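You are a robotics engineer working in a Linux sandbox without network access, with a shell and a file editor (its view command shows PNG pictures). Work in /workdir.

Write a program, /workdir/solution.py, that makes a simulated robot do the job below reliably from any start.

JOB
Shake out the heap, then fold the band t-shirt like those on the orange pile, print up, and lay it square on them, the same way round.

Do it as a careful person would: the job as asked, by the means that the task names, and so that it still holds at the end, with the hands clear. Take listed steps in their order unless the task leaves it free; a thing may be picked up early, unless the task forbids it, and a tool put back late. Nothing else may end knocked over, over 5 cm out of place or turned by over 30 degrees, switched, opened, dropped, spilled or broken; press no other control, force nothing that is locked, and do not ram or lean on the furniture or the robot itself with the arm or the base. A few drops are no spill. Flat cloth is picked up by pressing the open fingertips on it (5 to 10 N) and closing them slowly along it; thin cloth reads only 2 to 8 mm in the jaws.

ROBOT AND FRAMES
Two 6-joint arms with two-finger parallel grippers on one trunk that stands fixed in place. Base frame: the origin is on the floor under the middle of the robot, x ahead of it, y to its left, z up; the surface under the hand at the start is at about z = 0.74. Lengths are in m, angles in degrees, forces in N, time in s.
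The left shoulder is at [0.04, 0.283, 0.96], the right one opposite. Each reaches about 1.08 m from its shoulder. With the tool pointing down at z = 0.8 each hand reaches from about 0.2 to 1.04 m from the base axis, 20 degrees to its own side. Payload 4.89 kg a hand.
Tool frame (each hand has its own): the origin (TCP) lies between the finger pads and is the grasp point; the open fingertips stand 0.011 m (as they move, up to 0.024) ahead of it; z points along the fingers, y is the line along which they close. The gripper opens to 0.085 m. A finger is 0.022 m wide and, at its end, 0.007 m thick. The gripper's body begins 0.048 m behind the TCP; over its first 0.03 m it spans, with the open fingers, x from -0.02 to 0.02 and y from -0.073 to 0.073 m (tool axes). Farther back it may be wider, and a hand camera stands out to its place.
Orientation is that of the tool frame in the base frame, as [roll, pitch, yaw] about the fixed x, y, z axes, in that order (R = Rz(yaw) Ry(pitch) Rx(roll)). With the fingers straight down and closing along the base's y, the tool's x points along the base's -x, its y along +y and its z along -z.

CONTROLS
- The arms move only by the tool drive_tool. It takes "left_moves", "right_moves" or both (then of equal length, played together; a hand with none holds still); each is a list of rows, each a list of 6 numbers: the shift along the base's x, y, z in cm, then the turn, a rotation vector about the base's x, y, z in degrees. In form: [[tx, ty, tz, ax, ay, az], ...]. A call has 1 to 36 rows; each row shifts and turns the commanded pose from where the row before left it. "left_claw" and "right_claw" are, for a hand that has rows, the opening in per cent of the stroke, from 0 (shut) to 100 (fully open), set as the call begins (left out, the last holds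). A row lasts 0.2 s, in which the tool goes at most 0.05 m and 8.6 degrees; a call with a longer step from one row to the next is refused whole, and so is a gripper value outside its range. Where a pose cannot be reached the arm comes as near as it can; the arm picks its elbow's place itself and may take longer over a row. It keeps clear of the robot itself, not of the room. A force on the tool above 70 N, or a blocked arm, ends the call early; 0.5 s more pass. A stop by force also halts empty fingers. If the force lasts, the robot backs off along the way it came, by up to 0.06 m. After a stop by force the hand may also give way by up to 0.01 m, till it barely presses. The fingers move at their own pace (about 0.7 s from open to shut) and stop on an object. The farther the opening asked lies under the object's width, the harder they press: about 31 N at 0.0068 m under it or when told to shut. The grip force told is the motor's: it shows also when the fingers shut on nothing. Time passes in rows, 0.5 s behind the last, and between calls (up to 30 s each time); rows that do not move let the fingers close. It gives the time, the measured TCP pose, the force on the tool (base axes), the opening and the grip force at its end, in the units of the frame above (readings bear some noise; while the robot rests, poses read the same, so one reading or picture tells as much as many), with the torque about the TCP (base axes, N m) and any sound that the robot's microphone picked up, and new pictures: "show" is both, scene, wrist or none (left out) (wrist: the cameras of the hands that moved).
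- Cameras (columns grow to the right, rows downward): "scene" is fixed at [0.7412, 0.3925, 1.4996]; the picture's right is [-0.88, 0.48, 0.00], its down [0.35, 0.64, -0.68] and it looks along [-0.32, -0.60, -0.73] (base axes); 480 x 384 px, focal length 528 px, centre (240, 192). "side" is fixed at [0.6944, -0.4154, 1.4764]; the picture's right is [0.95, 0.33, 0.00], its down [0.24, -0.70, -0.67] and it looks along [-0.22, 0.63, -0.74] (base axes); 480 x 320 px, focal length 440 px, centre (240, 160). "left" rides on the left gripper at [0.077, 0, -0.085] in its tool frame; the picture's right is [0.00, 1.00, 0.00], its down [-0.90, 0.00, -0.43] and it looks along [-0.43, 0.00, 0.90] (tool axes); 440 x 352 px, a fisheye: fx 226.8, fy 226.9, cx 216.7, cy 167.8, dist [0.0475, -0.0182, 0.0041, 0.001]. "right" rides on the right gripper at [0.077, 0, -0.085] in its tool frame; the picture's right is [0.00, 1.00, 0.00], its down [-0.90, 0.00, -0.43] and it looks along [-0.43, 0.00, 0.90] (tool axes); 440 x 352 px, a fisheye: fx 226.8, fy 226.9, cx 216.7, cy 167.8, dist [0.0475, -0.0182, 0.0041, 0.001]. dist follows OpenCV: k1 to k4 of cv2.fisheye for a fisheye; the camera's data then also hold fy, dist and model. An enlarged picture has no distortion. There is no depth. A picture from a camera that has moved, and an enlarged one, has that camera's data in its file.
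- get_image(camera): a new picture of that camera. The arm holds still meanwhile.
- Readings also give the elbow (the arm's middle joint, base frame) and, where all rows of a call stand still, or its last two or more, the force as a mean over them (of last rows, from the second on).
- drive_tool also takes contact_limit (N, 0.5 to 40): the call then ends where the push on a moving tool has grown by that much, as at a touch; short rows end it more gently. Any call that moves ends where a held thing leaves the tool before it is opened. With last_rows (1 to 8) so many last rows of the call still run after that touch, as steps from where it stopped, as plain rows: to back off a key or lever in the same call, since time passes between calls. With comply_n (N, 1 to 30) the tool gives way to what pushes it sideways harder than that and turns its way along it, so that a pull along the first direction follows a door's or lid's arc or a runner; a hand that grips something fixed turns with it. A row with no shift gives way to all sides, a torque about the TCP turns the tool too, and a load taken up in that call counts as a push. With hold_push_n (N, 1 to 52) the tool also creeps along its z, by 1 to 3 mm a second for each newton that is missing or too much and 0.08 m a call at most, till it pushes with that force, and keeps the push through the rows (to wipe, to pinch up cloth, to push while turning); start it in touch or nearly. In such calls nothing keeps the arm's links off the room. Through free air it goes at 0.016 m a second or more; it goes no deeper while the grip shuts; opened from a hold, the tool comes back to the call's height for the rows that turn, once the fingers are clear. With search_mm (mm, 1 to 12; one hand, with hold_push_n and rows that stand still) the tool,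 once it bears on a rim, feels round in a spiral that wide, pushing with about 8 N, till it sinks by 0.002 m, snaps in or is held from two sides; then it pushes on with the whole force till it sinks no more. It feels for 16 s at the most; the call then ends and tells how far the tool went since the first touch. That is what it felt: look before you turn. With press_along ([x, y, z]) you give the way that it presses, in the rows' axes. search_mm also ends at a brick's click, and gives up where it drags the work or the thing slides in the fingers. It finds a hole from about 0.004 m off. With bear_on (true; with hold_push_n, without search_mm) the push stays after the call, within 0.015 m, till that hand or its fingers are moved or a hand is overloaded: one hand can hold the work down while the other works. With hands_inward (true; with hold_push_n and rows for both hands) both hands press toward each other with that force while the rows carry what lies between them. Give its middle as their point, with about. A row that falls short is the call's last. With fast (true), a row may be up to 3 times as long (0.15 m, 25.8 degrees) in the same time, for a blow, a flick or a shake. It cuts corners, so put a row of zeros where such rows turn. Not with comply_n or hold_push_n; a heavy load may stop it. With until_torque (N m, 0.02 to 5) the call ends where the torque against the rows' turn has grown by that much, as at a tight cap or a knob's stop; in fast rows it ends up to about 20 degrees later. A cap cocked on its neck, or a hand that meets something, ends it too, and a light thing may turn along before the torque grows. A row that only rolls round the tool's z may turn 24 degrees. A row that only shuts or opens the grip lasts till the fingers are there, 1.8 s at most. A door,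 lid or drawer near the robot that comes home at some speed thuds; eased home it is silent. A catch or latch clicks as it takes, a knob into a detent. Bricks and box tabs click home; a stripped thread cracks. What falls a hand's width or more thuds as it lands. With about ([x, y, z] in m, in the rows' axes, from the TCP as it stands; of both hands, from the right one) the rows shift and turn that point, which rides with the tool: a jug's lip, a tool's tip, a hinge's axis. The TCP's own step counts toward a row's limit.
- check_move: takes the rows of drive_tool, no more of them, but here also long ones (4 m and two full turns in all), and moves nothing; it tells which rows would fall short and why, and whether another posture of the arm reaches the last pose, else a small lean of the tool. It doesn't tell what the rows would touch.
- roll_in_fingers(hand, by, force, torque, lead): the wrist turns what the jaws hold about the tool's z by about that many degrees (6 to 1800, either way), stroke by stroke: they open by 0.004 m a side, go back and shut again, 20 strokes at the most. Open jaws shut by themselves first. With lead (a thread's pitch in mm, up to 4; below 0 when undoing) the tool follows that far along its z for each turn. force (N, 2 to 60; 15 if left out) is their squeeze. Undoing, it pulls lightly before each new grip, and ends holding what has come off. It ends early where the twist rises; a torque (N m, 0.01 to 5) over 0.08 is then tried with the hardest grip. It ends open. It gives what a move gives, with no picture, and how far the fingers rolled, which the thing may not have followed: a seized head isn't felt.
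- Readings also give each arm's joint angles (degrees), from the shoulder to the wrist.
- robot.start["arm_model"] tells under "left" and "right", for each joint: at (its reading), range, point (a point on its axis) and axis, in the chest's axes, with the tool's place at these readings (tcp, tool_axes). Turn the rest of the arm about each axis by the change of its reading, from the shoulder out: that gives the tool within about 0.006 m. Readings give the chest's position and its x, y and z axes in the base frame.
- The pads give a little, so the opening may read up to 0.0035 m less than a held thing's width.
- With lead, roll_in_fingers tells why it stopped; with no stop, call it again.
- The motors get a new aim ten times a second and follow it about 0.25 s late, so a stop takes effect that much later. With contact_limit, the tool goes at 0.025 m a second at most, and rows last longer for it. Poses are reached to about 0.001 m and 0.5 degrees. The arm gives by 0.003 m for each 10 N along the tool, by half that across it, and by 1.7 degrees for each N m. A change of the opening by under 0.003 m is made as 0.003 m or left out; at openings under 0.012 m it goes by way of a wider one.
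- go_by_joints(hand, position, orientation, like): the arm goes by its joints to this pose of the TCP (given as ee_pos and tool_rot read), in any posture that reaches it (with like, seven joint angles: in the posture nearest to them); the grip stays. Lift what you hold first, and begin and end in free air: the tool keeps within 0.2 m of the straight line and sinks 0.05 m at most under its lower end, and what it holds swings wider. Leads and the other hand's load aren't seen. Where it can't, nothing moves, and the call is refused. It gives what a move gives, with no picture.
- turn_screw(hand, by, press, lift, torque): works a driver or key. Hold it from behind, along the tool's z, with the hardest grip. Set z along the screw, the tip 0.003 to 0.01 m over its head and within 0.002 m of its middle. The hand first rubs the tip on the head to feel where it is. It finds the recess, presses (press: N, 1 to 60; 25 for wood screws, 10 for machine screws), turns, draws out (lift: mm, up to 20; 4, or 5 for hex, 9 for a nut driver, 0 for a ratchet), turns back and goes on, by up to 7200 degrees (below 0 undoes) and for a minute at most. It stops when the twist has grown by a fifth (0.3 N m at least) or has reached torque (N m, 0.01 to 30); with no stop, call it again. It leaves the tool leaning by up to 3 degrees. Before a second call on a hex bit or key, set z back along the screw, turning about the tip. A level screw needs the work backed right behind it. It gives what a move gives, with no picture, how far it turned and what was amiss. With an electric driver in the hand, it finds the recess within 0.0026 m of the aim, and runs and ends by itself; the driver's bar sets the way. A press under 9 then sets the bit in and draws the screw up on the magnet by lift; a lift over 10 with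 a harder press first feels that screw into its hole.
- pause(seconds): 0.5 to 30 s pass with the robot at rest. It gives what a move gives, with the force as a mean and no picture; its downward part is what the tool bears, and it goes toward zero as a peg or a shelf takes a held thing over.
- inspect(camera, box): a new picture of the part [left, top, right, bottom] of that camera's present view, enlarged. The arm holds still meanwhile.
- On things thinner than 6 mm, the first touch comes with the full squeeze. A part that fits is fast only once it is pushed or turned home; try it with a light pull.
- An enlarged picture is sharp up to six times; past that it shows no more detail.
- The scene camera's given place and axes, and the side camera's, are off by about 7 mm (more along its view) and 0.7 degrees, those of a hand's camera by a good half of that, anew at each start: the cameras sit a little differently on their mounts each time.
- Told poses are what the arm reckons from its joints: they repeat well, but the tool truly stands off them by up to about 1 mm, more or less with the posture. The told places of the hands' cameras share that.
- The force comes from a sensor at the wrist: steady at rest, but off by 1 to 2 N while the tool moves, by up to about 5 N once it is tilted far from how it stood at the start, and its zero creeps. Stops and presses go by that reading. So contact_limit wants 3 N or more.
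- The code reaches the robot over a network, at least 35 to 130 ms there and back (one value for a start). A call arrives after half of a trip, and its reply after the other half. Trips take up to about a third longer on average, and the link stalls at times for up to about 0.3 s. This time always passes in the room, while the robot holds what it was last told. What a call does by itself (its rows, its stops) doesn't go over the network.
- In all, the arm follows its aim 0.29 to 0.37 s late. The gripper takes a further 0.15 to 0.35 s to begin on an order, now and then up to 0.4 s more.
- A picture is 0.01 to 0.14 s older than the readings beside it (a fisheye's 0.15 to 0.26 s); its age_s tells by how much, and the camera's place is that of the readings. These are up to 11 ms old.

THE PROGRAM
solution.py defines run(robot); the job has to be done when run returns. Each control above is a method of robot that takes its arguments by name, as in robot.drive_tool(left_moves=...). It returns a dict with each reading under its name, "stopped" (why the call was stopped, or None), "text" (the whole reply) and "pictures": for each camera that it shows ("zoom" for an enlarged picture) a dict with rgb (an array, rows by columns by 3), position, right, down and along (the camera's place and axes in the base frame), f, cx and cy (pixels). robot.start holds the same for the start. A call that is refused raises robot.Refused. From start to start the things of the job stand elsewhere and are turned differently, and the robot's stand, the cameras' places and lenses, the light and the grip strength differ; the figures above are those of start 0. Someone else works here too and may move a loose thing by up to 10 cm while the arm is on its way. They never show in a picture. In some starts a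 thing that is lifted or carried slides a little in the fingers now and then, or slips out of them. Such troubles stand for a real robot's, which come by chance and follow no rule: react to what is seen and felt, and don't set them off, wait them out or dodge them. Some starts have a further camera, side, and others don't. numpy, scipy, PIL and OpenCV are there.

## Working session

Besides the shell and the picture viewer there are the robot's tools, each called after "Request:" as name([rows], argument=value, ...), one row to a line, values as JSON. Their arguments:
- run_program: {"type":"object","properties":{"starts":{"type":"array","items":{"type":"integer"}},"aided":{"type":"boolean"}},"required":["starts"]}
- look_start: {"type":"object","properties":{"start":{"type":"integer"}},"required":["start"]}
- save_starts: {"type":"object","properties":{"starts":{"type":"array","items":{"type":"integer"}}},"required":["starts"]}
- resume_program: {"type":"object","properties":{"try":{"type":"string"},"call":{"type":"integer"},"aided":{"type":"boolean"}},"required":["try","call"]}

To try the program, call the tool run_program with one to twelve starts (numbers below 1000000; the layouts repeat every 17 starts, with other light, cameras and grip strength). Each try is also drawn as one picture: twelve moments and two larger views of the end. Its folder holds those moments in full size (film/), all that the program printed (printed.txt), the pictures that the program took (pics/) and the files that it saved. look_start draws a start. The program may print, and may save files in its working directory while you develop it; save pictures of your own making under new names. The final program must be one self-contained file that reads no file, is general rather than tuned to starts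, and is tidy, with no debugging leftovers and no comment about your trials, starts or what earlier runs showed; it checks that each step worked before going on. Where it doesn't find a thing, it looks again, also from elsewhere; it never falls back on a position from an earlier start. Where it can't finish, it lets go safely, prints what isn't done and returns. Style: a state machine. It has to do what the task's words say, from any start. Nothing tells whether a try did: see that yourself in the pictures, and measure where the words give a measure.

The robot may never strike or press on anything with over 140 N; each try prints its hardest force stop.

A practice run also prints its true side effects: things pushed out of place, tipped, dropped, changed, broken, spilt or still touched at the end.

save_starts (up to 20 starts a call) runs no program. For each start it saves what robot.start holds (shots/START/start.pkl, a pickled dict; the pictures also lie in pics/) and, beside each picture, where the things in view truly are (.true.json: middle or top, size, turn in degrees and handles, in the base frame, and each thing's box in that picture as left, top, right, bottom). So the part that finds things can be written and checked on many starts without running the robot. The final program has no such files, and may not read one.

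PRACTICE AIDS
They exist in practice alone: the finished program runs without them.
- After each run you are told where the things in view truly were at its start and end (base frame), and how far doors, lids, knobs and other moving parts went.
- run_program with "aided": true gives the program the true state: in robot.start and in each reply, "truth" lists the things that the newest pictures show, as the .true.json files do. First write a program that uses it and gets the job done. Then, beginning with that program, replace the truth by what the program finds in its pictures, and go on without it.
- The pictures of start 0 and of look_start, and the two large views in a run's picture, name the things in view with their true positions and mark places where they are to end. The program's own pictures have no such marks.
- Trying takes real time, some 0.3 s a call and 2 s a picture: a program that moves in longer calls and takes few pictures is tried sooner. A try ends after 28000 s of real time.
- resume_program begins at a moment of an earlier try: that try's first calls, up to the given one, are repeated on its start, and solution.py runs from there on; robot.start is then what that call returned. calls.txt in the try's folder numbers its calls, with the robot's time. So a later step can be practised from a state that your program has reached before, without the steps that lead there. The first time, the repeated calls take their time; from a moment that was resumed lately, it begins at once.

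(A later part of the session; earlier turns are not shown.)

View /workdir/dev/v.png

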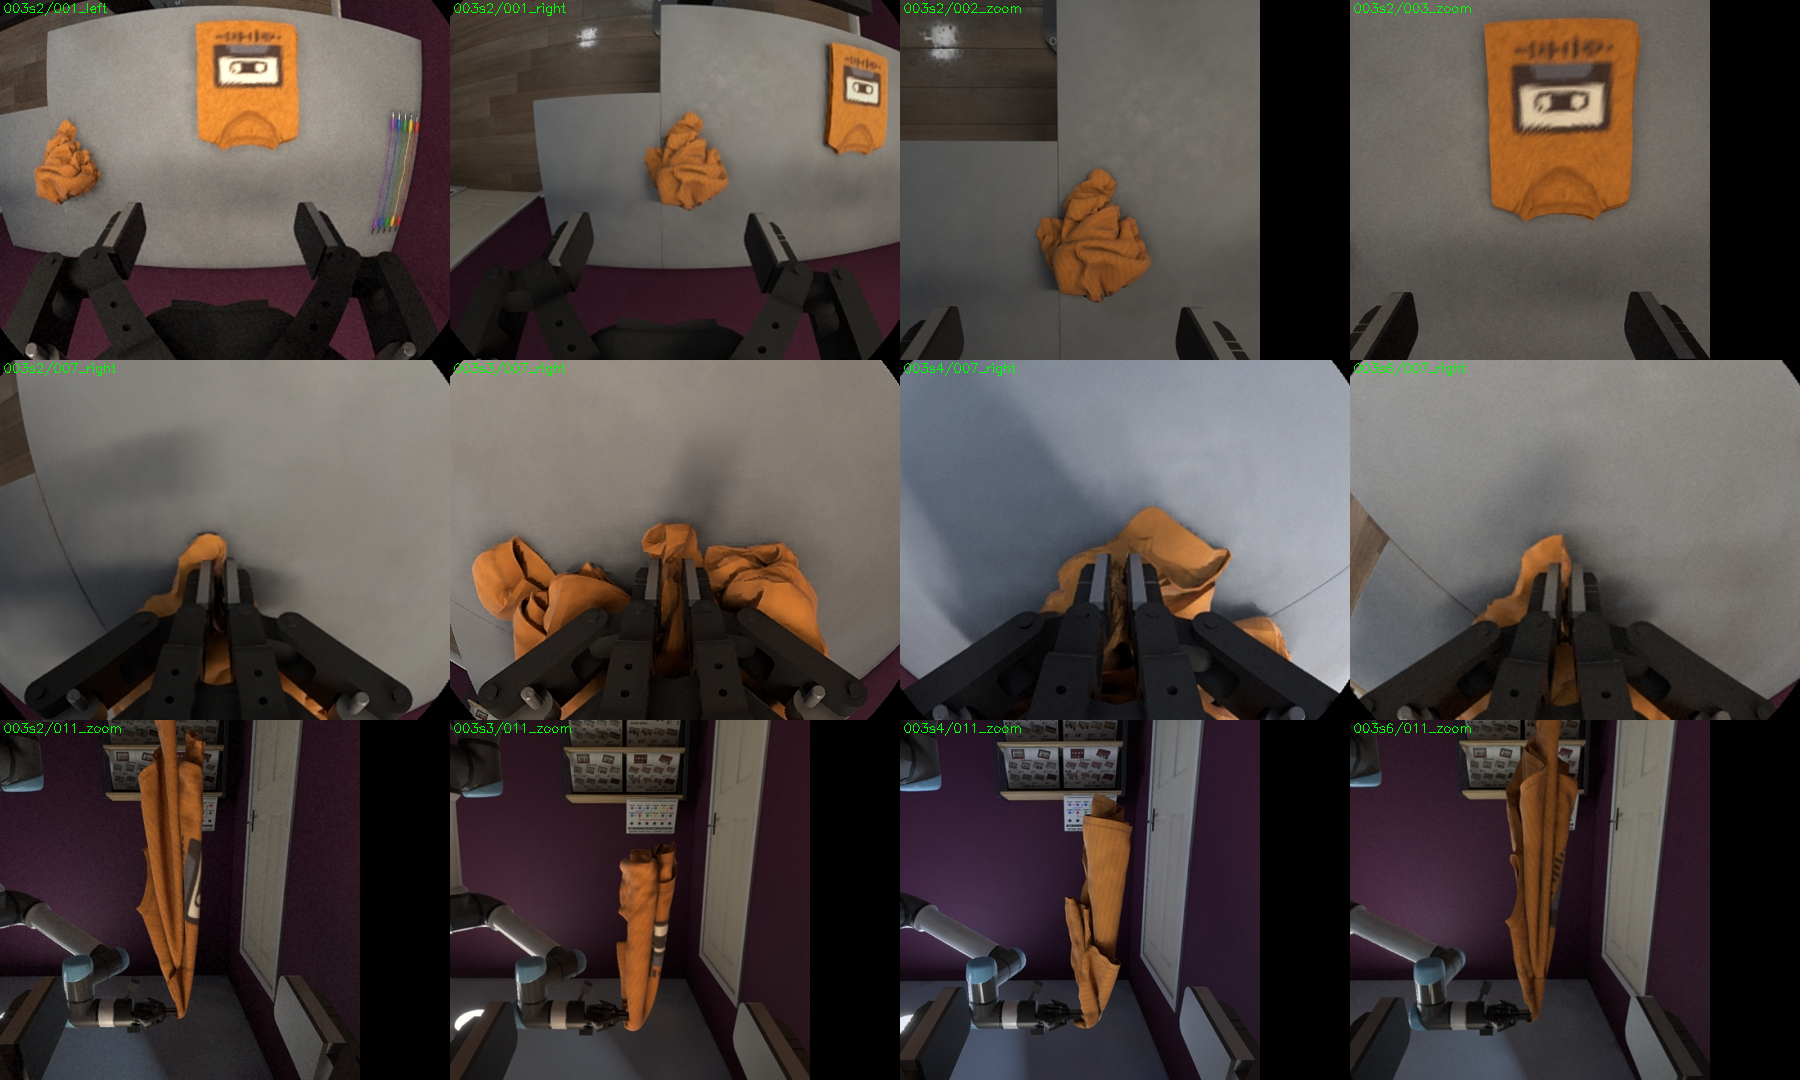

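```bash
cd /workdir; python3 - <<'E'
import cv2,numpy as np
def g(f,box,gam=0.55):
    im=cv2.imread(f)[box[1]:box[3],box[0]:box[2]]; im=cv2.resize(im,(560,700),interpolation=cv2.INTER_CUBIC); return (255*(im/255.)**gam).astype(np.uint8)
cv2.imwrite('dev/v.png',np.hstack([g('shots/0/pics/000_side.png',(20,0,276,320)),g('runs/002_start0/film/03_8s.png',(0,30,256,350)),g('runs/003_start2/pics/011_zoom.png',(40,200,240,450))]))
print(cv2.imread('runs/003_start2/pics/011_zoom.png').shape, cv2.imread('runs/003_start2/pics/002_zoom.png').shape)
E
cat runs/003_start2/pics/011_zoom.json;echo;  cat runs/003_start2/pics/002_zoom.json; echo; cat shots/*/pics/*.true.json | grep -o '"name": "folded[^}]*' | cut -c30-150 | sort -u
```

```text
(440, 440, 3) (440, 440, 3)
{"position": [0.4982, 0.5889, 1.1903], "right": [1.0, 0.0034, 0.0024], "down": [-0.0033, 0.2665, 0.9639], "along": [0.0025, -0.9638, 0.2665], "f": 378.1, "cx": 212.0, "cy": 260.6, "age_s": 0.161}
{"position": [0.5391, -0.1068, 1.3959], "right": [0.0002, 1.0, -0.0014], "down": [0.9619, 0.0002, 0.2735], "along": [0.2735, -0.0014, -0.9619], "f": 378.1, "cx": 212.0, "cy": 304.2, "age_s": 0.2}
, "centre": [0.457, 0.669, 0.769], "size": [0.286, 0.372, 0.02], "yaw": -94.0, "tilt": 0, "foot_top_z": [0.76, 0.779], "b
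, "centre": [0.473, 0.668, 0.749], "size": [0.286, 0.372, 0.02], "yaw": -96.0, "tilt": 0, "foot_top_z": [0.736, 0.762]
, "centre": [0.473, 0.668, 0.749], "size": [0.286, 0.372, 0.02], "yaw": -96.0, "tilt": 0, "foot_top_z": [0.736, 0.762], "
, "centre": [0.49, 0.363, 0.769], "size": [0.286, 0.372, 0.02], "yaw": -98.0, "tilt": 0, "foot_top_z": [0.76, 0.779], "bo
, "centre": [0.501, 0.667, 0.769], "size": [0.286, 0.372, 0.02], "yaw": -94.0, "tilt": 0, "foot_top_z": [0.76, 0.779]
, "centre": [0.501, 0.667, 0.769], "size": [0.286, 0.372, 0.02], "yaw": -94.0, "tilt": 0, "foot_top_z": [0.76, 0.779], "b
, "centre": [0.506, 0.363, 0.749], "size": [0.286, 0.372, 0.02], "yaw": -101.0, "tilt": 0, "foot_top_z": [0.736, 0.762], 
, "centre": [0.528, 0.401, 0.769], "size": [0.286, 0.372, 0.02], "yaw": -73.0, "tilt": 0, "foot_top_z": [0.76, 0.779], "b
, "centre": [0.531, 0.651, 0.769], "size": [0.286, 0.372, 0.02], "yaw": -74.0, "tilt": 0, "foot_top_z": [0.76, 0.779]
, "centre": [0.531, 0.651, 0.769], "size": [0.286, 0.372, 0.02], "yaw": -74.0, "tilt": 0, "foot_top_z": [0.76, 0.779], "b
, "centre": [0.543, 0.66, 0.749], "size": [0.286, 0.372, 0.02], "yaw": -76.0, "tilt": 0, "foot_top_z": [0.736, 0.762]
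, "centre": [0.543, 0.66, 0.749], "size": [0.286, 0.372, 0.02], "yaw": -76.0, "tilt": 0, "foot_top_z": [0.736, 0.762], "b
, "centre": [0.548, 0.495, 0.769], "size": [0.286, 0.372, 0.02], "yaw": -77.0, "tilt": 0, "foot_top_z": [0.76, 0.779], "b
, "centre": [0.568, 0.542, 0.769], "size": [0.286, 0.372, 0.02], "yaw": -103.0, "tilt": 0, "foot_top_z": [0.76, 0.779]
, "centre": [0.568, 0.542, 0.769], "size": [0.286, 0.372, 0.02], "yaw": -103.0, "tilt": 0, "foot_top_z": [0.76, 0.779], "
, "centre": [0.674, 0.418, 0.769], "size": [0.286, 0.372, 0.02], "yaw": -78.0, "tilt": 0, "foot_top_z": [0.76, 0.779]
, "centre": [0.674, 0.418, 0.769], "size": [0.286, 0.372, 0.02], "yaw": -78.0, "tilt": 0, "foot_top_z": [0.76, 0.779], "b
```

View /workdir/dev/v.png

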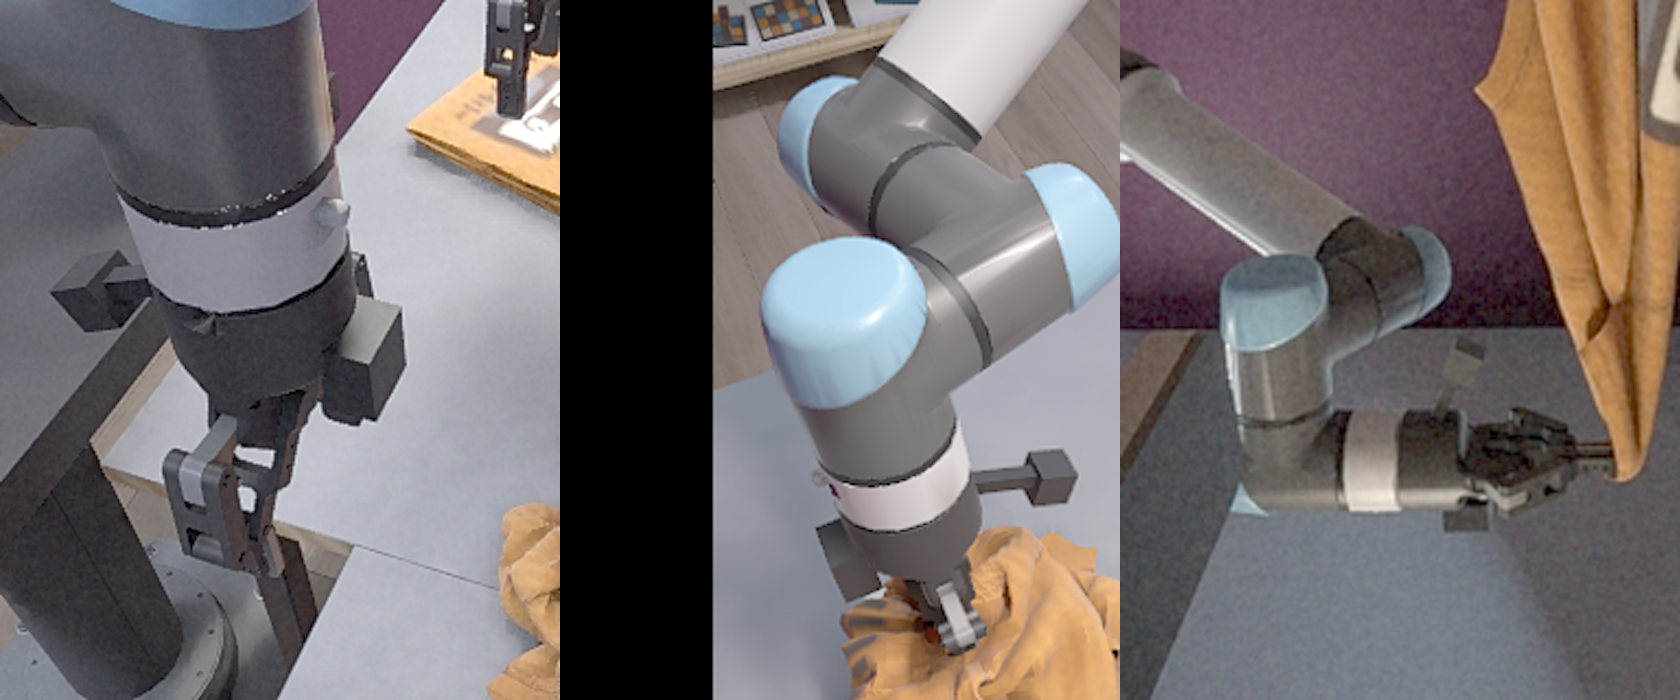

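```bash
cd /workdir; cat > dev/lib1.py <<'E'
import time, math, pickle
import numpy as np, cv2
from scipy.spatial.transform import Rotation
HANDS=('left','right')
DOWN=np.diag([-1.,1,-1]); STILL=[0.]*6; TZ=0.74
def rot(axis,deg): return Rotation.from_rotvec(np.asarray(axis,float)*math.radians(deg)).as_matrix()
def unit(v): v=np.asarray(v,float); return v/(np.linalg.norm(v)+1e-12)
def heading(v): return math.degrees(math.atan2(v[1],v[0]))
def toward(a): return np.array([math.cos(math.radians(a)),math.sin(math.radians(a))])
def wrap(a): return (a+180)%360-180
BASE={'left':np.array([0.06,0.42,0.96]),'right':np.array([0.06,-0.42,0.96])}
SIDE={'left':1,'right':-1}
def stretch(h,p,z):
    w=p-0.242*z-BASE[h]; d=math.hypot(w[0],w[1])
    if d<0.14: return 0.
    phi=math.atan2(w[1],w[0])+SIDE[h]*math.asin(0.134/d)
    n=SIDE[h]*np.array([math.sin(phi),-math.cos(phi),0])
    return float(np.linalg.norm(w-0.134*n-0.1*SIDE[h]*unit(np.cross(n,z))))
def orient(h,pose,lean):
    R=rot([0,0,1],pose[3])@rot([0,1,0],-pose[4])@DOWN
    if lean:
        e=unit(pose[:2]-BASE[h][:2]); R=rot([e[1],-e[0],0],lean)@R
    return R
def lean_for(h,pose):
    best=(9,0)
    for lean in range(0,112,3):
        s=stretch(h,pose[:3],orient(h,pose,lean)[:,2])
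        if s<0.795: return lean
        best=min(best,(s,lean))
    if best[0]>0.812: print('UNREACHABLE',h,np.round(pose,2),best)
    return best[1]
def shirt(r):
    for t in r.get('truth',[]):
        if t['name']=='band t-shirt': return t
LAY={0:(0.2172,0.44,-0.05),1:(-0.0494,0.39,-0.38),2:(0.1049,0.5,-0.145),3:(0.1436,0.555,-0.1),4:(0.1371,0.44,-0.1),5:(0.0835,0.5,-0.19),6:(0.1151,0.55,-0.145),7:(0.3316,0.45,0.05),8:(0.3356,0.5,0),9:(0.1293,0.45,-0.09),10:(0.4488,0.5,0.06),11:(0.1902,0.55,-0.05),12:(0.4494,0.5,0.1),13:(0.2977,0.45,0.06),14:(0.1028,0.5,-0.19),15:(0.2201,0.45,-0.09),16:(0.1841,0.64,-0.14)}
def which(robot):
    y=robot.start['left_ee_pos'][1]
    return min(LAY,key=lambda k:abs(LAY[k][0]-y))
class Arms:
    def __init__(s,robot):
        s.r=robot; s.last=robot.start; s.n=0; s.p={}; s.R={}; s.pose={}; s.lean={}; s.T=shirt(robot.start)
        for h in HANDS:
            s.sync(h); R=s.R[h]; z=R[:,2]; ax=np.cross(z,[0,0,-1]); a=math.degrees(math.acos(np.clip(-z[2],-1,1)))
            R0=rot(unit(ax),a)@R if a>0.01 else R
            s.pose[h]=np.r_[s.p[h],heading(-R0[:,0]),0]; s.lean[h]=lean_for(h,s.pose[h])
    def sync(s,h):
        s.p[h]=np.array(s.last[h+'_ee_pos'],float); s.R[h]=Rotation.from_euler('xyz',s.last[h+'_tool_rot'],degrees=True).as_matrix()
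    def note(s,r):
        s.n+=1
        if r.get('pictures') and shirt(r):
            s.T=shirt(r); return f"\n      T {s.T['own_corners']} neck {s.T['neck']} open {s.T['lies_open']} top {s.T['top_z']}"
        return ''
    def drive(s,tag,**kw):
        t=time.time(); c=s.last['clock']; r=s.r.drive_tool(**kw); s.last=r
        n=len(kw.get('left_moves') or kw.get('right_moves'))
        o=f"[{s.n+1}] {tag} n{n} clk {r['clock']} (+{r['clock']-c:.1f}) real {time.time()-t:.0f}"+(f" STOP {r['stopped']}" if r['stopped'] else '')
        for h in HANDS:
            if h+'_moves' in kw: o+=f" | {h[0]} {r[h+'_ee_pos']} e{1000*np.linalg.norm(s.p[h]-r[h+'_ee_pos']):.0f} F{r[h+'_ft_force']} op {r[h+'_opening']} ff {r[h+'_finger_force']}"
        extra=[l for l in r['text'].split('\n') if not l.startswith(('clock','left_','right_','chest')) and 'joints allow' not in l]
        print(o+s.note(r),*extra,flush=True)
        return r
    def move(s,tag='',speed=0.24,pre=0,post=0,press=False,**kw):
        paths={h:kw.pop(h) for h in HANDS if h in kw}
        fast=speed>0.245; step=speed*0.2; turn=24 if fast else 8.3
        rows={h:[STILL]*pre for h in paths}
        for i in range(max(len(v) for v in paths.values())):
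            goal={}; lean={}; n=1
            for h,v in paths.items():
                g=s.pose[h].copy()
                if i<len(v): g[:len(v[i])]=v[i]
                goal[h]=g; lean[h]=lean_for(h,g)
                d=g-s.pose[h]
                n=max(n,math.ceil(np.linalg.norm(d[:3])/step-1e-6),math.ceil(np.linalg.norm([d[3],d[4],lean[h]-s.lean[h]])/turn))
            for k in range(1,n+1):
                d={}
                for h in paths:
                    g=s.pose[h]+(goal[h]-s.pose[h])*k/n
                    R=orient(h,g,max(s.lean[h]+(lean[h]-s.lean[h])*k/n,lean_for(h,g)))
                    d[h]=np.r_[(g[:3]-s.p[h])*100,Rotation.from_matrix(R@s.R[h].T).as_rotvec(degrees=True)]
                    s.p[h]=g[:3].copy(); s.R[h]=R
                m=max(math.ceil(max(np.linalg.norm(v[:3])/4.99,np.linalg.norm(v[3:])/8.55)/(3 if fast else 1)) for v in d.values()) or 1
                for h in paths: rows[h]+=[[round(float(x),4) for x in d[h]/m]]*m
            s.pose.update(goal); s.lean.update(lean)
        for h in paths: rows[h]+=[STILL]*post
        N=len(next(iter(rows.values())))
        if fast: kw['fast']=True
        for i in range(0,N,36):
            r=s.drive(tag,**{h+'_moves':rows[h][i:i+36] for h in paths},**{a:b for a,b in kw.items() if a!='show' or i+36>=N})
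            if r['stopped']: break
        for h in paths:
            if r['stopped'] or (not press and np.linalg.norm(s.p[h]-r[h+'_ee_pos'])>0.002):
                s.sync(h); s.pose[h][:3]=s.p[h]
        return r
    def pic(s,c):
        r=s.r.get_image(camera=c); print(f'[{s.n+1}] pic',c,s.note(r),flush=True); return r['pictures'][c]
    def zoom(s,c,box):
        r=s.r.inspect(camera=c,box=box); s.note(r); print(f'[{s.n}] zoom',c,flush=True); return r['pictures']['zoom']
    def pinch_pose(s,h,xy,yaw,z=TZ):
        az=heading(np.asarray(xy)-BASE[h][:2]); best=None
        for dy in (0,10,20,30,40,50,60,70,80,90):
            off=wrap(yaw-az); sg=1 if abs(off)<90 else -1
            y=yaw-np.sign(off)*sg*min(dy,abs(off) if sg>0 else 180-abs(off))
            for t in range(0,36,5):
                tt=math.radians(t); ext=0.0232
                pose=np.r_[np.asarray(xy)-sg*toward(y)*(ext*math.sin(tt)-0.008*(t>0)*math.cos(tt)),z+ext*math.cos(tt)+0.011*math.sin(tt),y,sg*t]
                if stretch(h,pose[:3],orient(h,pose,0)[:,2])<0.79:
                    c=dy+t
                    if best is None or c<best[0]: best=(c,pose)
                    break
        if best is None: print('NO PINCH POSE',h,xy); return pose
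        return best[1]
    def pinch(s,spots,mode=0,claw=55,others={},z=TZ,hover=0.07):
        P={h:s.pinch_pose(h,xy,yaw,z) for h,(xy,yaw) in spots.items()}
        up=np.array([0,0,1.,0,0])
        s.move('over',speed=0.55,**{h:[P[h]+hover*up] for h in P},**others,**{h+'_claw':claw for h in P},show='wrist')
        for h in P: s.sync(h)
        s.move('down',press=True,**{h:[P[h]+0.02*up,P[h]+0.005*up,P[h]] for h in P})
        cl={h+'_claw':0 for h in P}
        if mode==0: r=s.drive('close0',**{h+'_moves':[STILL] for h in P},**cl,show='wrist')
        elif mode==1: r=s.drive('close1',**{h+'_moves':[[0.1,0,0,0,0,0],[-0.1,0,0,0,0,0]]*3 for h in P},**cl,show='wrist')
        elif mode==2: r=s.drive('close2',**{h+'_moves':[STILL]*2 for h in P},**cl,show='wrist')
        return r
E
cat > dev/e3.py <<'E'
def run(robot):
    A=Arms(robot); k=which(robot); _,X,Y=LAY[k]; O=np.array([X,Y])
    order=[0,4,13,9,15,7,2,5,8,10,12,14]; i=order.index(k); var=i//3; mode=i%3
    print('wall',time.time(),'var',var,'mode',mode)
    C=lambda j: np.array(A.T['own_corners'][j][:2])
    A.move('survey',speed=0.55,left=[[0.6,Y+0.45,1.3,0,-10]],right=[[0.6,Y-0.05,1.3,0,-10]],show='wrist')
    d=unit(np.array(A.T['centre'][:2])-C(2))
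    A.pinch({'left':(C(2)+0.015*d,heading(d))},mode,others={'right':[[0.5,-0.55,1.15,60,0]]})
    p=A.pose['left']; hx=X+0.13; hy=-0.08
    A.move('lift',speed=0.45,left=[[p[0],p[1],1.0],[hx,hy,1.57,-45]],post=1,show='wrist')
    A.move('tail',speed=0.4,left=[[hx,hy+0.08,1.46],[hx,hy+0.52,1.10,-90]],right=[[0.5,-0.5,1.15],[hx,hy-0.05,1.12,90,-10]],show='wrist')
    A.zoom('right',[110,20,330,220])
    d=unit(np.array(A.T['centre'][:2])-C(0))
    A.pinch({'right':(C(0)+0.022*d,heading(d))},mode)
    p=A.pose['right']; yc=Y+0.12; x=X+0.10
    A.move('diag',speed=0.4,left=[[hx,hy+0.55,1.15],[x,yc+0.345,1.3,-90,0]],right=[[p[0],p[1],0.9],[x,yc-0.345,1.3,90,0]],show='wrist')
    A.move('stretch',left=[[x,yc+0.40]],right=[[x,yc-0.40]],contact_limit=4,show='wrist')
    yl=A.pose['left'][1]; yr=A.pose['right'][1]; print('span',yl-yr); yl-=0.005; yr+=0.005
    A.move('shake',speed=0.6,left=[[x+0.08,yl],[x-0.04,yl],[x+0.08,yl],[x,yl]],right=[[x+0.08,yr],[x-0.04,yr],[x+0.08,yr],[x,yr]],post=2,show='wrist')
    A.move('lay diag',speed=0.3,left=[[x,yl,1.2],[x+0.2,yl,1.02],[x+0.2,yl-0.03,0.95]],right=[[x,yr,1.2],[x+0.22,yr,0.98],[x+0.33,yr+0.06,0.80]],show='wrist')
    if var==2:
        p=A.pose['right']
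        A.drive('open',right_moves=[STILL],right_claw=60)
        A.move('look',speed=0.55,right=[[p[0],p[1]-0.04,0.92],[X+0.12,yc-0.2,1.15,60,-10]],show='wrist')
        d=unit(np.array(A.T['centre'][:2])-C(3))
        A.pinch({'right':(C(3)+0.022*d,heading(d))},mode)
        p=A.pose['right']; yc=Y+0.04; x=X+0.02
        A.move('sleeves',speed=0.4,left=[[x+0.1,yc+0.4,1.05],[x,yc+0.3,1.33,-90,0]],right=[[p[0],p[1],0.9],[x,yc-0.3,1.33,90,0]],show='wrist')
        A.move('stretch',left=[[x,yc+0.37]],right=[[x,yc-0.37]],contact_limit=4,show='wrist')
        yl=A.pose['left'][1]; yr=A.pose['right'][1]; print('span',yl-yr); yl-=0.008; yr+=0.008
        sh=[[x+0.08,1.33],[x-0.04,1.33],[x+0.08,1.33],[x,1.33]]
        A.move('shake',speed=0.6,left=[[a,yl,z] for a,z in sh],right=[[a,yr,z] for a,z in sh],post=2,show='wrist')
        sh=[[x,1.26],[x+0.38,0.92],[x+0.43,0.80]]
        A.move('lay',speed=0.3,left=[[a,yl,z] for a,z in sh],right=[[a,yr,z] for a,z in sh],show='wrist')
    else:
        p=A.pose['left']
        A.move('put',left=[[X+0.36,p[1]-0.06,0.83]])
        A.drive('open',left_moves=[STILL],left_claw=60); p=A.pose['left']
        A.move('look',speed=0.55,left=[[p[0],p[1]+0.04,0.95],[X+0.12,yc,1.15,-30,-10]],show='wrist')
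        d=unit(np.array(A.T['centre'][:2])-C(3))
        A.pinch({'left':(C(3)+0.022*d,heading(d))},mode)
        p=A.pose['left']; q=A.pose['right']; yc=Y-0.03; x=X+0.15; zl=1.44; zr=1.36
        A.move('side',speed=0.4,left=[[p[0],p[1]+0.08,0.95],[x,yc+0.22,zl,-90,0]],right=[[q[0]-0.1,q[1]-0.05,0.95],[x,yc-0.22,zr,90,0]],show='wrist')
        A.move('stretch',left=[[x,yc+0.29]],right=[[x,yc-0.29]],contact_limit=4,show='wrist')
        yl=A.pose['left'][1]; yr=A.pose['right'][1]; print('span',yl-yr); yl-=0.005; yr+=0.005
        sh=[x+0.08,x-0.04,x+0.08,x]
        A.move('shake',speed=0.6,left=[[a,yl] for a in sh],right=[[a,yr] for a in sh],post=2,show='wrist')
        if var==0:
            A.move('out',speed=0.3,left=[[X+0.43,yl,zl]],right=[[X+0.43,yr,zr]],post=1)
            A.move('lay',speed=0.3,left=[[X+0.40,yl,zl-0.05],[X-0.06,yl,0.92,-60],[X-0.11,yl,0.78,-45]],right=[[X+0.40,yr,zr-0.05],[X+0.04,yr,0.86,60],[X+0.01,yr,0.775,45]],show='wrist')
        elif var==1:
            A.move('out',speed=0.3,left=[[X-0.17,yl,zl]],right=[[X-0.17,yr,zr]],post=1)
            A.move('lay',speed=0.3,left=[[X-0.14,yl,zl-0.05],[X+0.44,yl,0.90,-120],[X+0.52,yl,0.79,-135]],right=[[X-0.14,yr,zr-0.05],[X+0.34,yr,0.85,120],[X+0.40,yr,0.78,135]],show='wrist')
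        else:
            A.move('out',speed=0.3,left=[[X+0.0,yl,zl]],right=[[X+0.0,yr,zr]],post=1)
            A.move('fling',speed=0.72,left=[[X+0.40,yl,zl-0.1],[X+0.25,yl,1.1],[X-0.03,yl,0.92,-60],[X-0.11,yl,0.79,-45]],right=[[X+0.40,yr,zr-0.1],[X+0.27,yr,1.03],[X+0.07,yr,0.86,60],[X+0.01,yr,0.785,45]],show='wrist')
    A.drive('open',left_moves=[STILL],right_moves=[STILL],left_claw=60,right_claw=60)
    p=A.pose['left']; q=A.pose['right']
    A.move('look',speed=0.55,left=[[p[0],p[1]+0.02,0.92],[X+0.2,Y+0.25,1.28,0,-15]],right=[[q[0],q[1]-0.02,0.92],[X+0.2,Y-0.15,1.28,0,-15]],left_claw=100,right_claw=100,show='both')
    A.zoom('left',[60,10,380,230]); A.zoom('right',[60,10,380,230])
    t=time.time(); robot.pause(seconds=1); print('pause real',time.time()-t)
    t=time.time(); robot.pause(seconds=1); print('pause real',time.time()-t)
    print('wall',time.time())
E
cat > dev/mock.py <<'E'
"""Kinematic stand-in for the robot: checks row limits only."""
import pickle, json, sys, numpy as np
from scipy.spatial.transform import Rotation
class Mock:
    class Refused(Exception): pass
    def __init__(s,k,script=None):
        s.start=pickle.load(open(f'/workdir/shots/{k}/start.pkl','rb')); s.start['truth']=json.load(open(f'/workdir/shots/{k}/pics/000_right.true.json'))['things']
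        s.st=dict(s.start); s.st['text']=''
    def drive_tool(s,**kw):
        s.st=dict(s.st); n=set()
        for h in('left','right'):
            rows=kw.get(h+'_moves')
            if rows is None: assert h+'_claw' not in kw; continue
            n.add(len(rows)); assert 1<=len(rows)<=36
            p=np.array(s.st[h+'_ee_pos'],float); R=Rotation.from_euler('xyz',s.st[h+'_tool_rot'],degrees=True)
            f=3 if kw.get('fast') else 1
            for j,r in enumerate(rows):
                assert np.linalg.norm(r[:3])<=5*f and np.linalg.norm(r[3:])<=8.6*f,r
                p=p+np.array(r[:3])/100*(0.5 if 'contact_limit' in kw else 1); R=Rotation.from_rotvec(r[3:],degrees=True)*R
            s.st[h+'_ee_pos']=[round(float(x),4) for x in p]; s.st[h+'_tool_rot']=list(R.as_euler('xyz',degrees=True))
        assert len(n)==1
        s.st['clock']=round(s.st['clock']+0.2*n.pop()+0.75,1); s.st['pictures']={}
        return s.st
    def get_image(s,camera): return dict(s.st,pictures={camera:s.start['pictures'][camera]},truth=[])
    def inspect(s,camera,box): return dict(s.st,pictures={'zoom':s.start['pictures']['scene']},truth=[])
    def pause(s,seconds): return s.st
if __name__=='__main__':
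    g={}; exec(open('/workdir/solution.py').read(),g)
    for k in sys.argv[1:]: print('=====',k); g['run'](Mock(int(k)))
E
cat dev/lib1.py dev/e3.py > solution.py; python3 dev/mock.py 0 | cut -c1-170;  python3 dev/mock.py 0 4 13 9 15 7 2 5 8 10 12 14 | grep -E "====|UNRE|NO P|Error" | awk '{c[$1]++; if($1=="=====")c["UNREACHABLE"]=0; if(c["UNREACHABLE"]<4)print}'
```

```text
===== 0
wall 1798122525.4144654 var 0 mode 0
[1] survey n3 clk 1.4 (+1.4) real 0 | l [0.6, 0.4, 1.3] e0 F[0.0, 0.0, 0.0] op 0.0853 ff 0.0 | r [0.6, -0.1, 1.3] e0 F[0.0, 0.0, 0.0] op 0.0853 ff 0.2 
[2] over n6 clk 3.4 (+2.0) real 0 | l [0.5989, 0.0339, 0.8332] e0 F[0.0, 0.0, 0.0] op 0.0853 ff 0.0 | r [0.5, -0.55, 1.15] e0 F[0.0, 0.0, 0.0] op 0.0853 ff 0.2 
[3] down n4 clk 5.0 (+1.6) real 0 | l [0.5989, 0.0339, 0.7632] e0 F[0.0, 0.0, 0.0] op 0.0853 ff 0.0 
[4] close0 n1 clk 6.0 (+1.0) real 0 | l [0.5989, 0.0339, 0.7632] e0 F[0.0, 0.0, 0.0] op 0.0853 ff 0.0 
[5] lift n11 clk 8.9 (+2.9) real 0 | l [0.57, -0.08, 1.57] e0 F[0.0, 0.0, 0.0] op 0.0853 ff 0.0 
[6] tail n10 clk 11.7 (+2.8) real 0 | l [0.57, 0.44, 1.1] e0 F[0.0, 0.0, 0.0] op 0.0853 ff 0.0 | r [0.57, -0.13, 1.12] e0 F[0.0, 0.0, 0.0] op 0.0853 ff 0.2 
[7] zoom right
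[8] over n8 clk 14.0 (+2.3) real 0 | r [0.7078, 0.023, 0.8332] e0 F[0.0, 0.0, 0.0] op 0.0853 ff 0.2 
[9] down n4 clk 15.6 (+1.6) real 0 | r [0.7078, 0.023, 0.7632] e0 F[0.0, 0.0, 0.0] op 0.0853 ff 0.2 
[10] close0 n1 clk 16.5 (+0.9) real 0 | r [0.7078, 0.023, 0.7632] e0 F[0.0, 0.0, 0.0] op 0.0853 ff 0.2 
[11] diag n10 clk 19.2 (+2.7) real 0 | l [0.54, 0.415, 1.3] e0 F[0.0, 0.0, 0.0] op 0.0853 ff 0.0 | r [0.54, -0.275, 1.3] e0 F[0.0, 0.0, 0.0] op 0.0853 ff 0.2 
[12] stretch n2 clk 20.3 (+1.1) real 0 | l [0.54, 0.4425, 1.3] e28 F[0.0, 0.0, 0.0] op 0.0853 ff 0.0 | r [0.54, -0.3025, 1.3] e28 F[0.0, 0.0, 0.0] op 0.0853 ff 0.2 
span 0.745
[13] shake n6 clk 22.2 (+1.9) real 0 | l [0.54, 0.4375, 1.3] e0 F[0.0, 0.0, 0.0] op 0.0853 ff 0.0 | r [0.54, -0.2975, 1.3] e0 F[0.0, 0.0, 0.0] op 0.0853 ff 0.2 
[14] lay diag n12 clk 25.4 (+3.2) real 0 | l [0.74, 0.4075, 0.95] e0 F[0.0, 0.0, 0.0] op 0.0853 ff 0.0 | r [0.87, -0.2375, 0.8] e0 F[0.0, 0.0, 0.0] op 0.0853 ff 0.2 
[15] put n4 clk 26.9 (+1.5) real 0 | l [0.8, 0.3475, 0.83] e0 F[0.0, 0.0, 0.0] op 0.0853 ff 0.0 
[16] open n1 clk 27.8 (+0.9) real 0 | l [0.8, 0.3475, 0.83] e0 F[0.0, 0.0, 0.0] op 0.0853 ff 0.0 
[17] look n7 clk 29.9 (+2.1) real 0 | l [0.56, 0.07, 1.15] e0 F[0.0, 0.0, 0.0] op 0.0853 ff 0.0 
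[18] over n5 clk 31.6 (+1.7) real 0 | l [0.757, -0.0021, 0.8332] e0 F[0.0, 0.0, 0.0] op 0.0853 ff 0.0 
[19] down n4 clk 33.1 (+1.5) real 0 | l [0.757, -0.0021, 0.7632] e0 F[0.0, 0.0, 0.0] op 0.0853 ff 0.0 
[20] close0 n1 clk 34.1 (+1.0) real 0 | l [0.757, -0.0021, 0.7632] e0 F[0.0, 0.0, 0.0] op 0.0853 ff 0.0 
[21] side n10 clk 36.9 (+2.8) real 0 | l [0.59, 0.14, 1.44] e0 F[0.0, 0.0, 0.0] op 0.0853 ff 0.0 | r [0.59, -0.3, 1.36] e0 F[0.0, 0.0, 0.0] op 0.0853 ff 0.2 
[22] stretch n2 clk 38.0 (+1.1) real 0 | l [0.59, 0.175, 1.44] e35 F[0.0, 0.0, 0.0] op 0.0853 ff 0.0 | r [0.59, -0.335, 1.36] e35 F[0.0, 0.0, 0.0] op 0.0853 ff 0.2 
span 0.51
[23] shake n6 clk 40.0 (+2.0) real 0 | l [0.59, 0.17, 1.44] e0 F[0.0, 0.0, 0.0] op 0.0853 ff 0.0 | r [0.59, -0.33, 1.36] e0 F[0.0, 0.0, 0.0] op 0.0853 ff 0.2 
[24] out n6 clk 42.0 (+2.0) real 0 | l [0.87, 0.17, 1.44] e0 F[0.0, 0.0, 0.0] op 0.0853 ff 0.0 | r [0.87, -0.33, 1.36] e0 F[0.0, 0.0, 0.0] op 0.0853 ff 0.2 
[25] lay n15 clk 45.8 (+3.8) real 0 | l [0.33, 0.17, 0.78] e0 F[0.0, 0.0, 0.0] op 0.0853 ff 0.0 | r [0.45, -0.33, 0.775] e0 F[0.0, 0.0, 0.0] op 0.0853 ff 0.2 
[26] open n1 clk 46.8 (+1.0) real 0 | l [0.33, 0.17, 0.78] e0 F[0.0, 0.0, 0.0] op 0.0853 ff 0.0 | r [0.45, -0.33, 0.775] e0 F[0.0, 0.0, 0.0] op 0.0853 ff 0.2 
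[27] look n7 clk 48.9 (+2.1) real 0 | l [0.64, 0.2, 1.28] e0 F[0.0, 0.0, 0.0] op 0.0853 ff 0.0 | r [0.64, -0.2, 1.28] e0 F[0.0, 0.0, 0.0] op 0.0853 ff 0.2 
[28] zoom left
[29] zoom right
pause real 2.1457672119140625e-06
pause real 4.76837158203125e-07
wall 1798122525.4767137
===== 0
===== 4
===== 13
===== 9
===== 15
===== 7
===== 2
===== 5
===== 8
===== 10
===== 12
===== 14
```

```bash
cd /workdir; sed -i 's/\[X+0.44,yl,0.90,-120\],\[X+0.52,yl,0.79,-135\]/[X+0.42,yl,0.90,-100],[X+0.50,yl,0.79,-105]/' dev/e3.py; cat dev/lib1.py dev/e3.py > solution.py; python3 dev/mock.py 9 | tail -8 | cut -c1-150
```

```text
[25] lay n17 clk 46.2 (+4.1) real 0 | l [0.95, 0.13, 0.79] e0 F[0.0, 0.0, 0.0] op 0.0851 ff 0.0 | r [0.85, -0.37, 0.78] e0 F[0.0, 0.0, 0.0] op 0.0851 
[26] open n1 clk 47.2 (+1.0) real 0 | l [0.95, 0.13, 0.79] e0 F[0.0, 0.0, 0.0] op 0.0851 ff 0.0 | r [0.85, -0.37, 0.78] e0 F[0.0, 0.0, 0.0] op 0.0851 
[27] look n8 clk 49.6 (+2.4) real 0 | l [0.65, 0.16, 1.28] e0 F[0.0, 0.0, 0.0] op 0.0851 ff 0.0 | r [0.65, -0.24, 1.28] e0 F[0.0, 0.0, 0.0] op 0.0851 
[28] zoom left
[29] zoom right
pause real 2.1457672119140625e-06
pause real 4.76837158203125e-07
wall 1798122541.8619692
```

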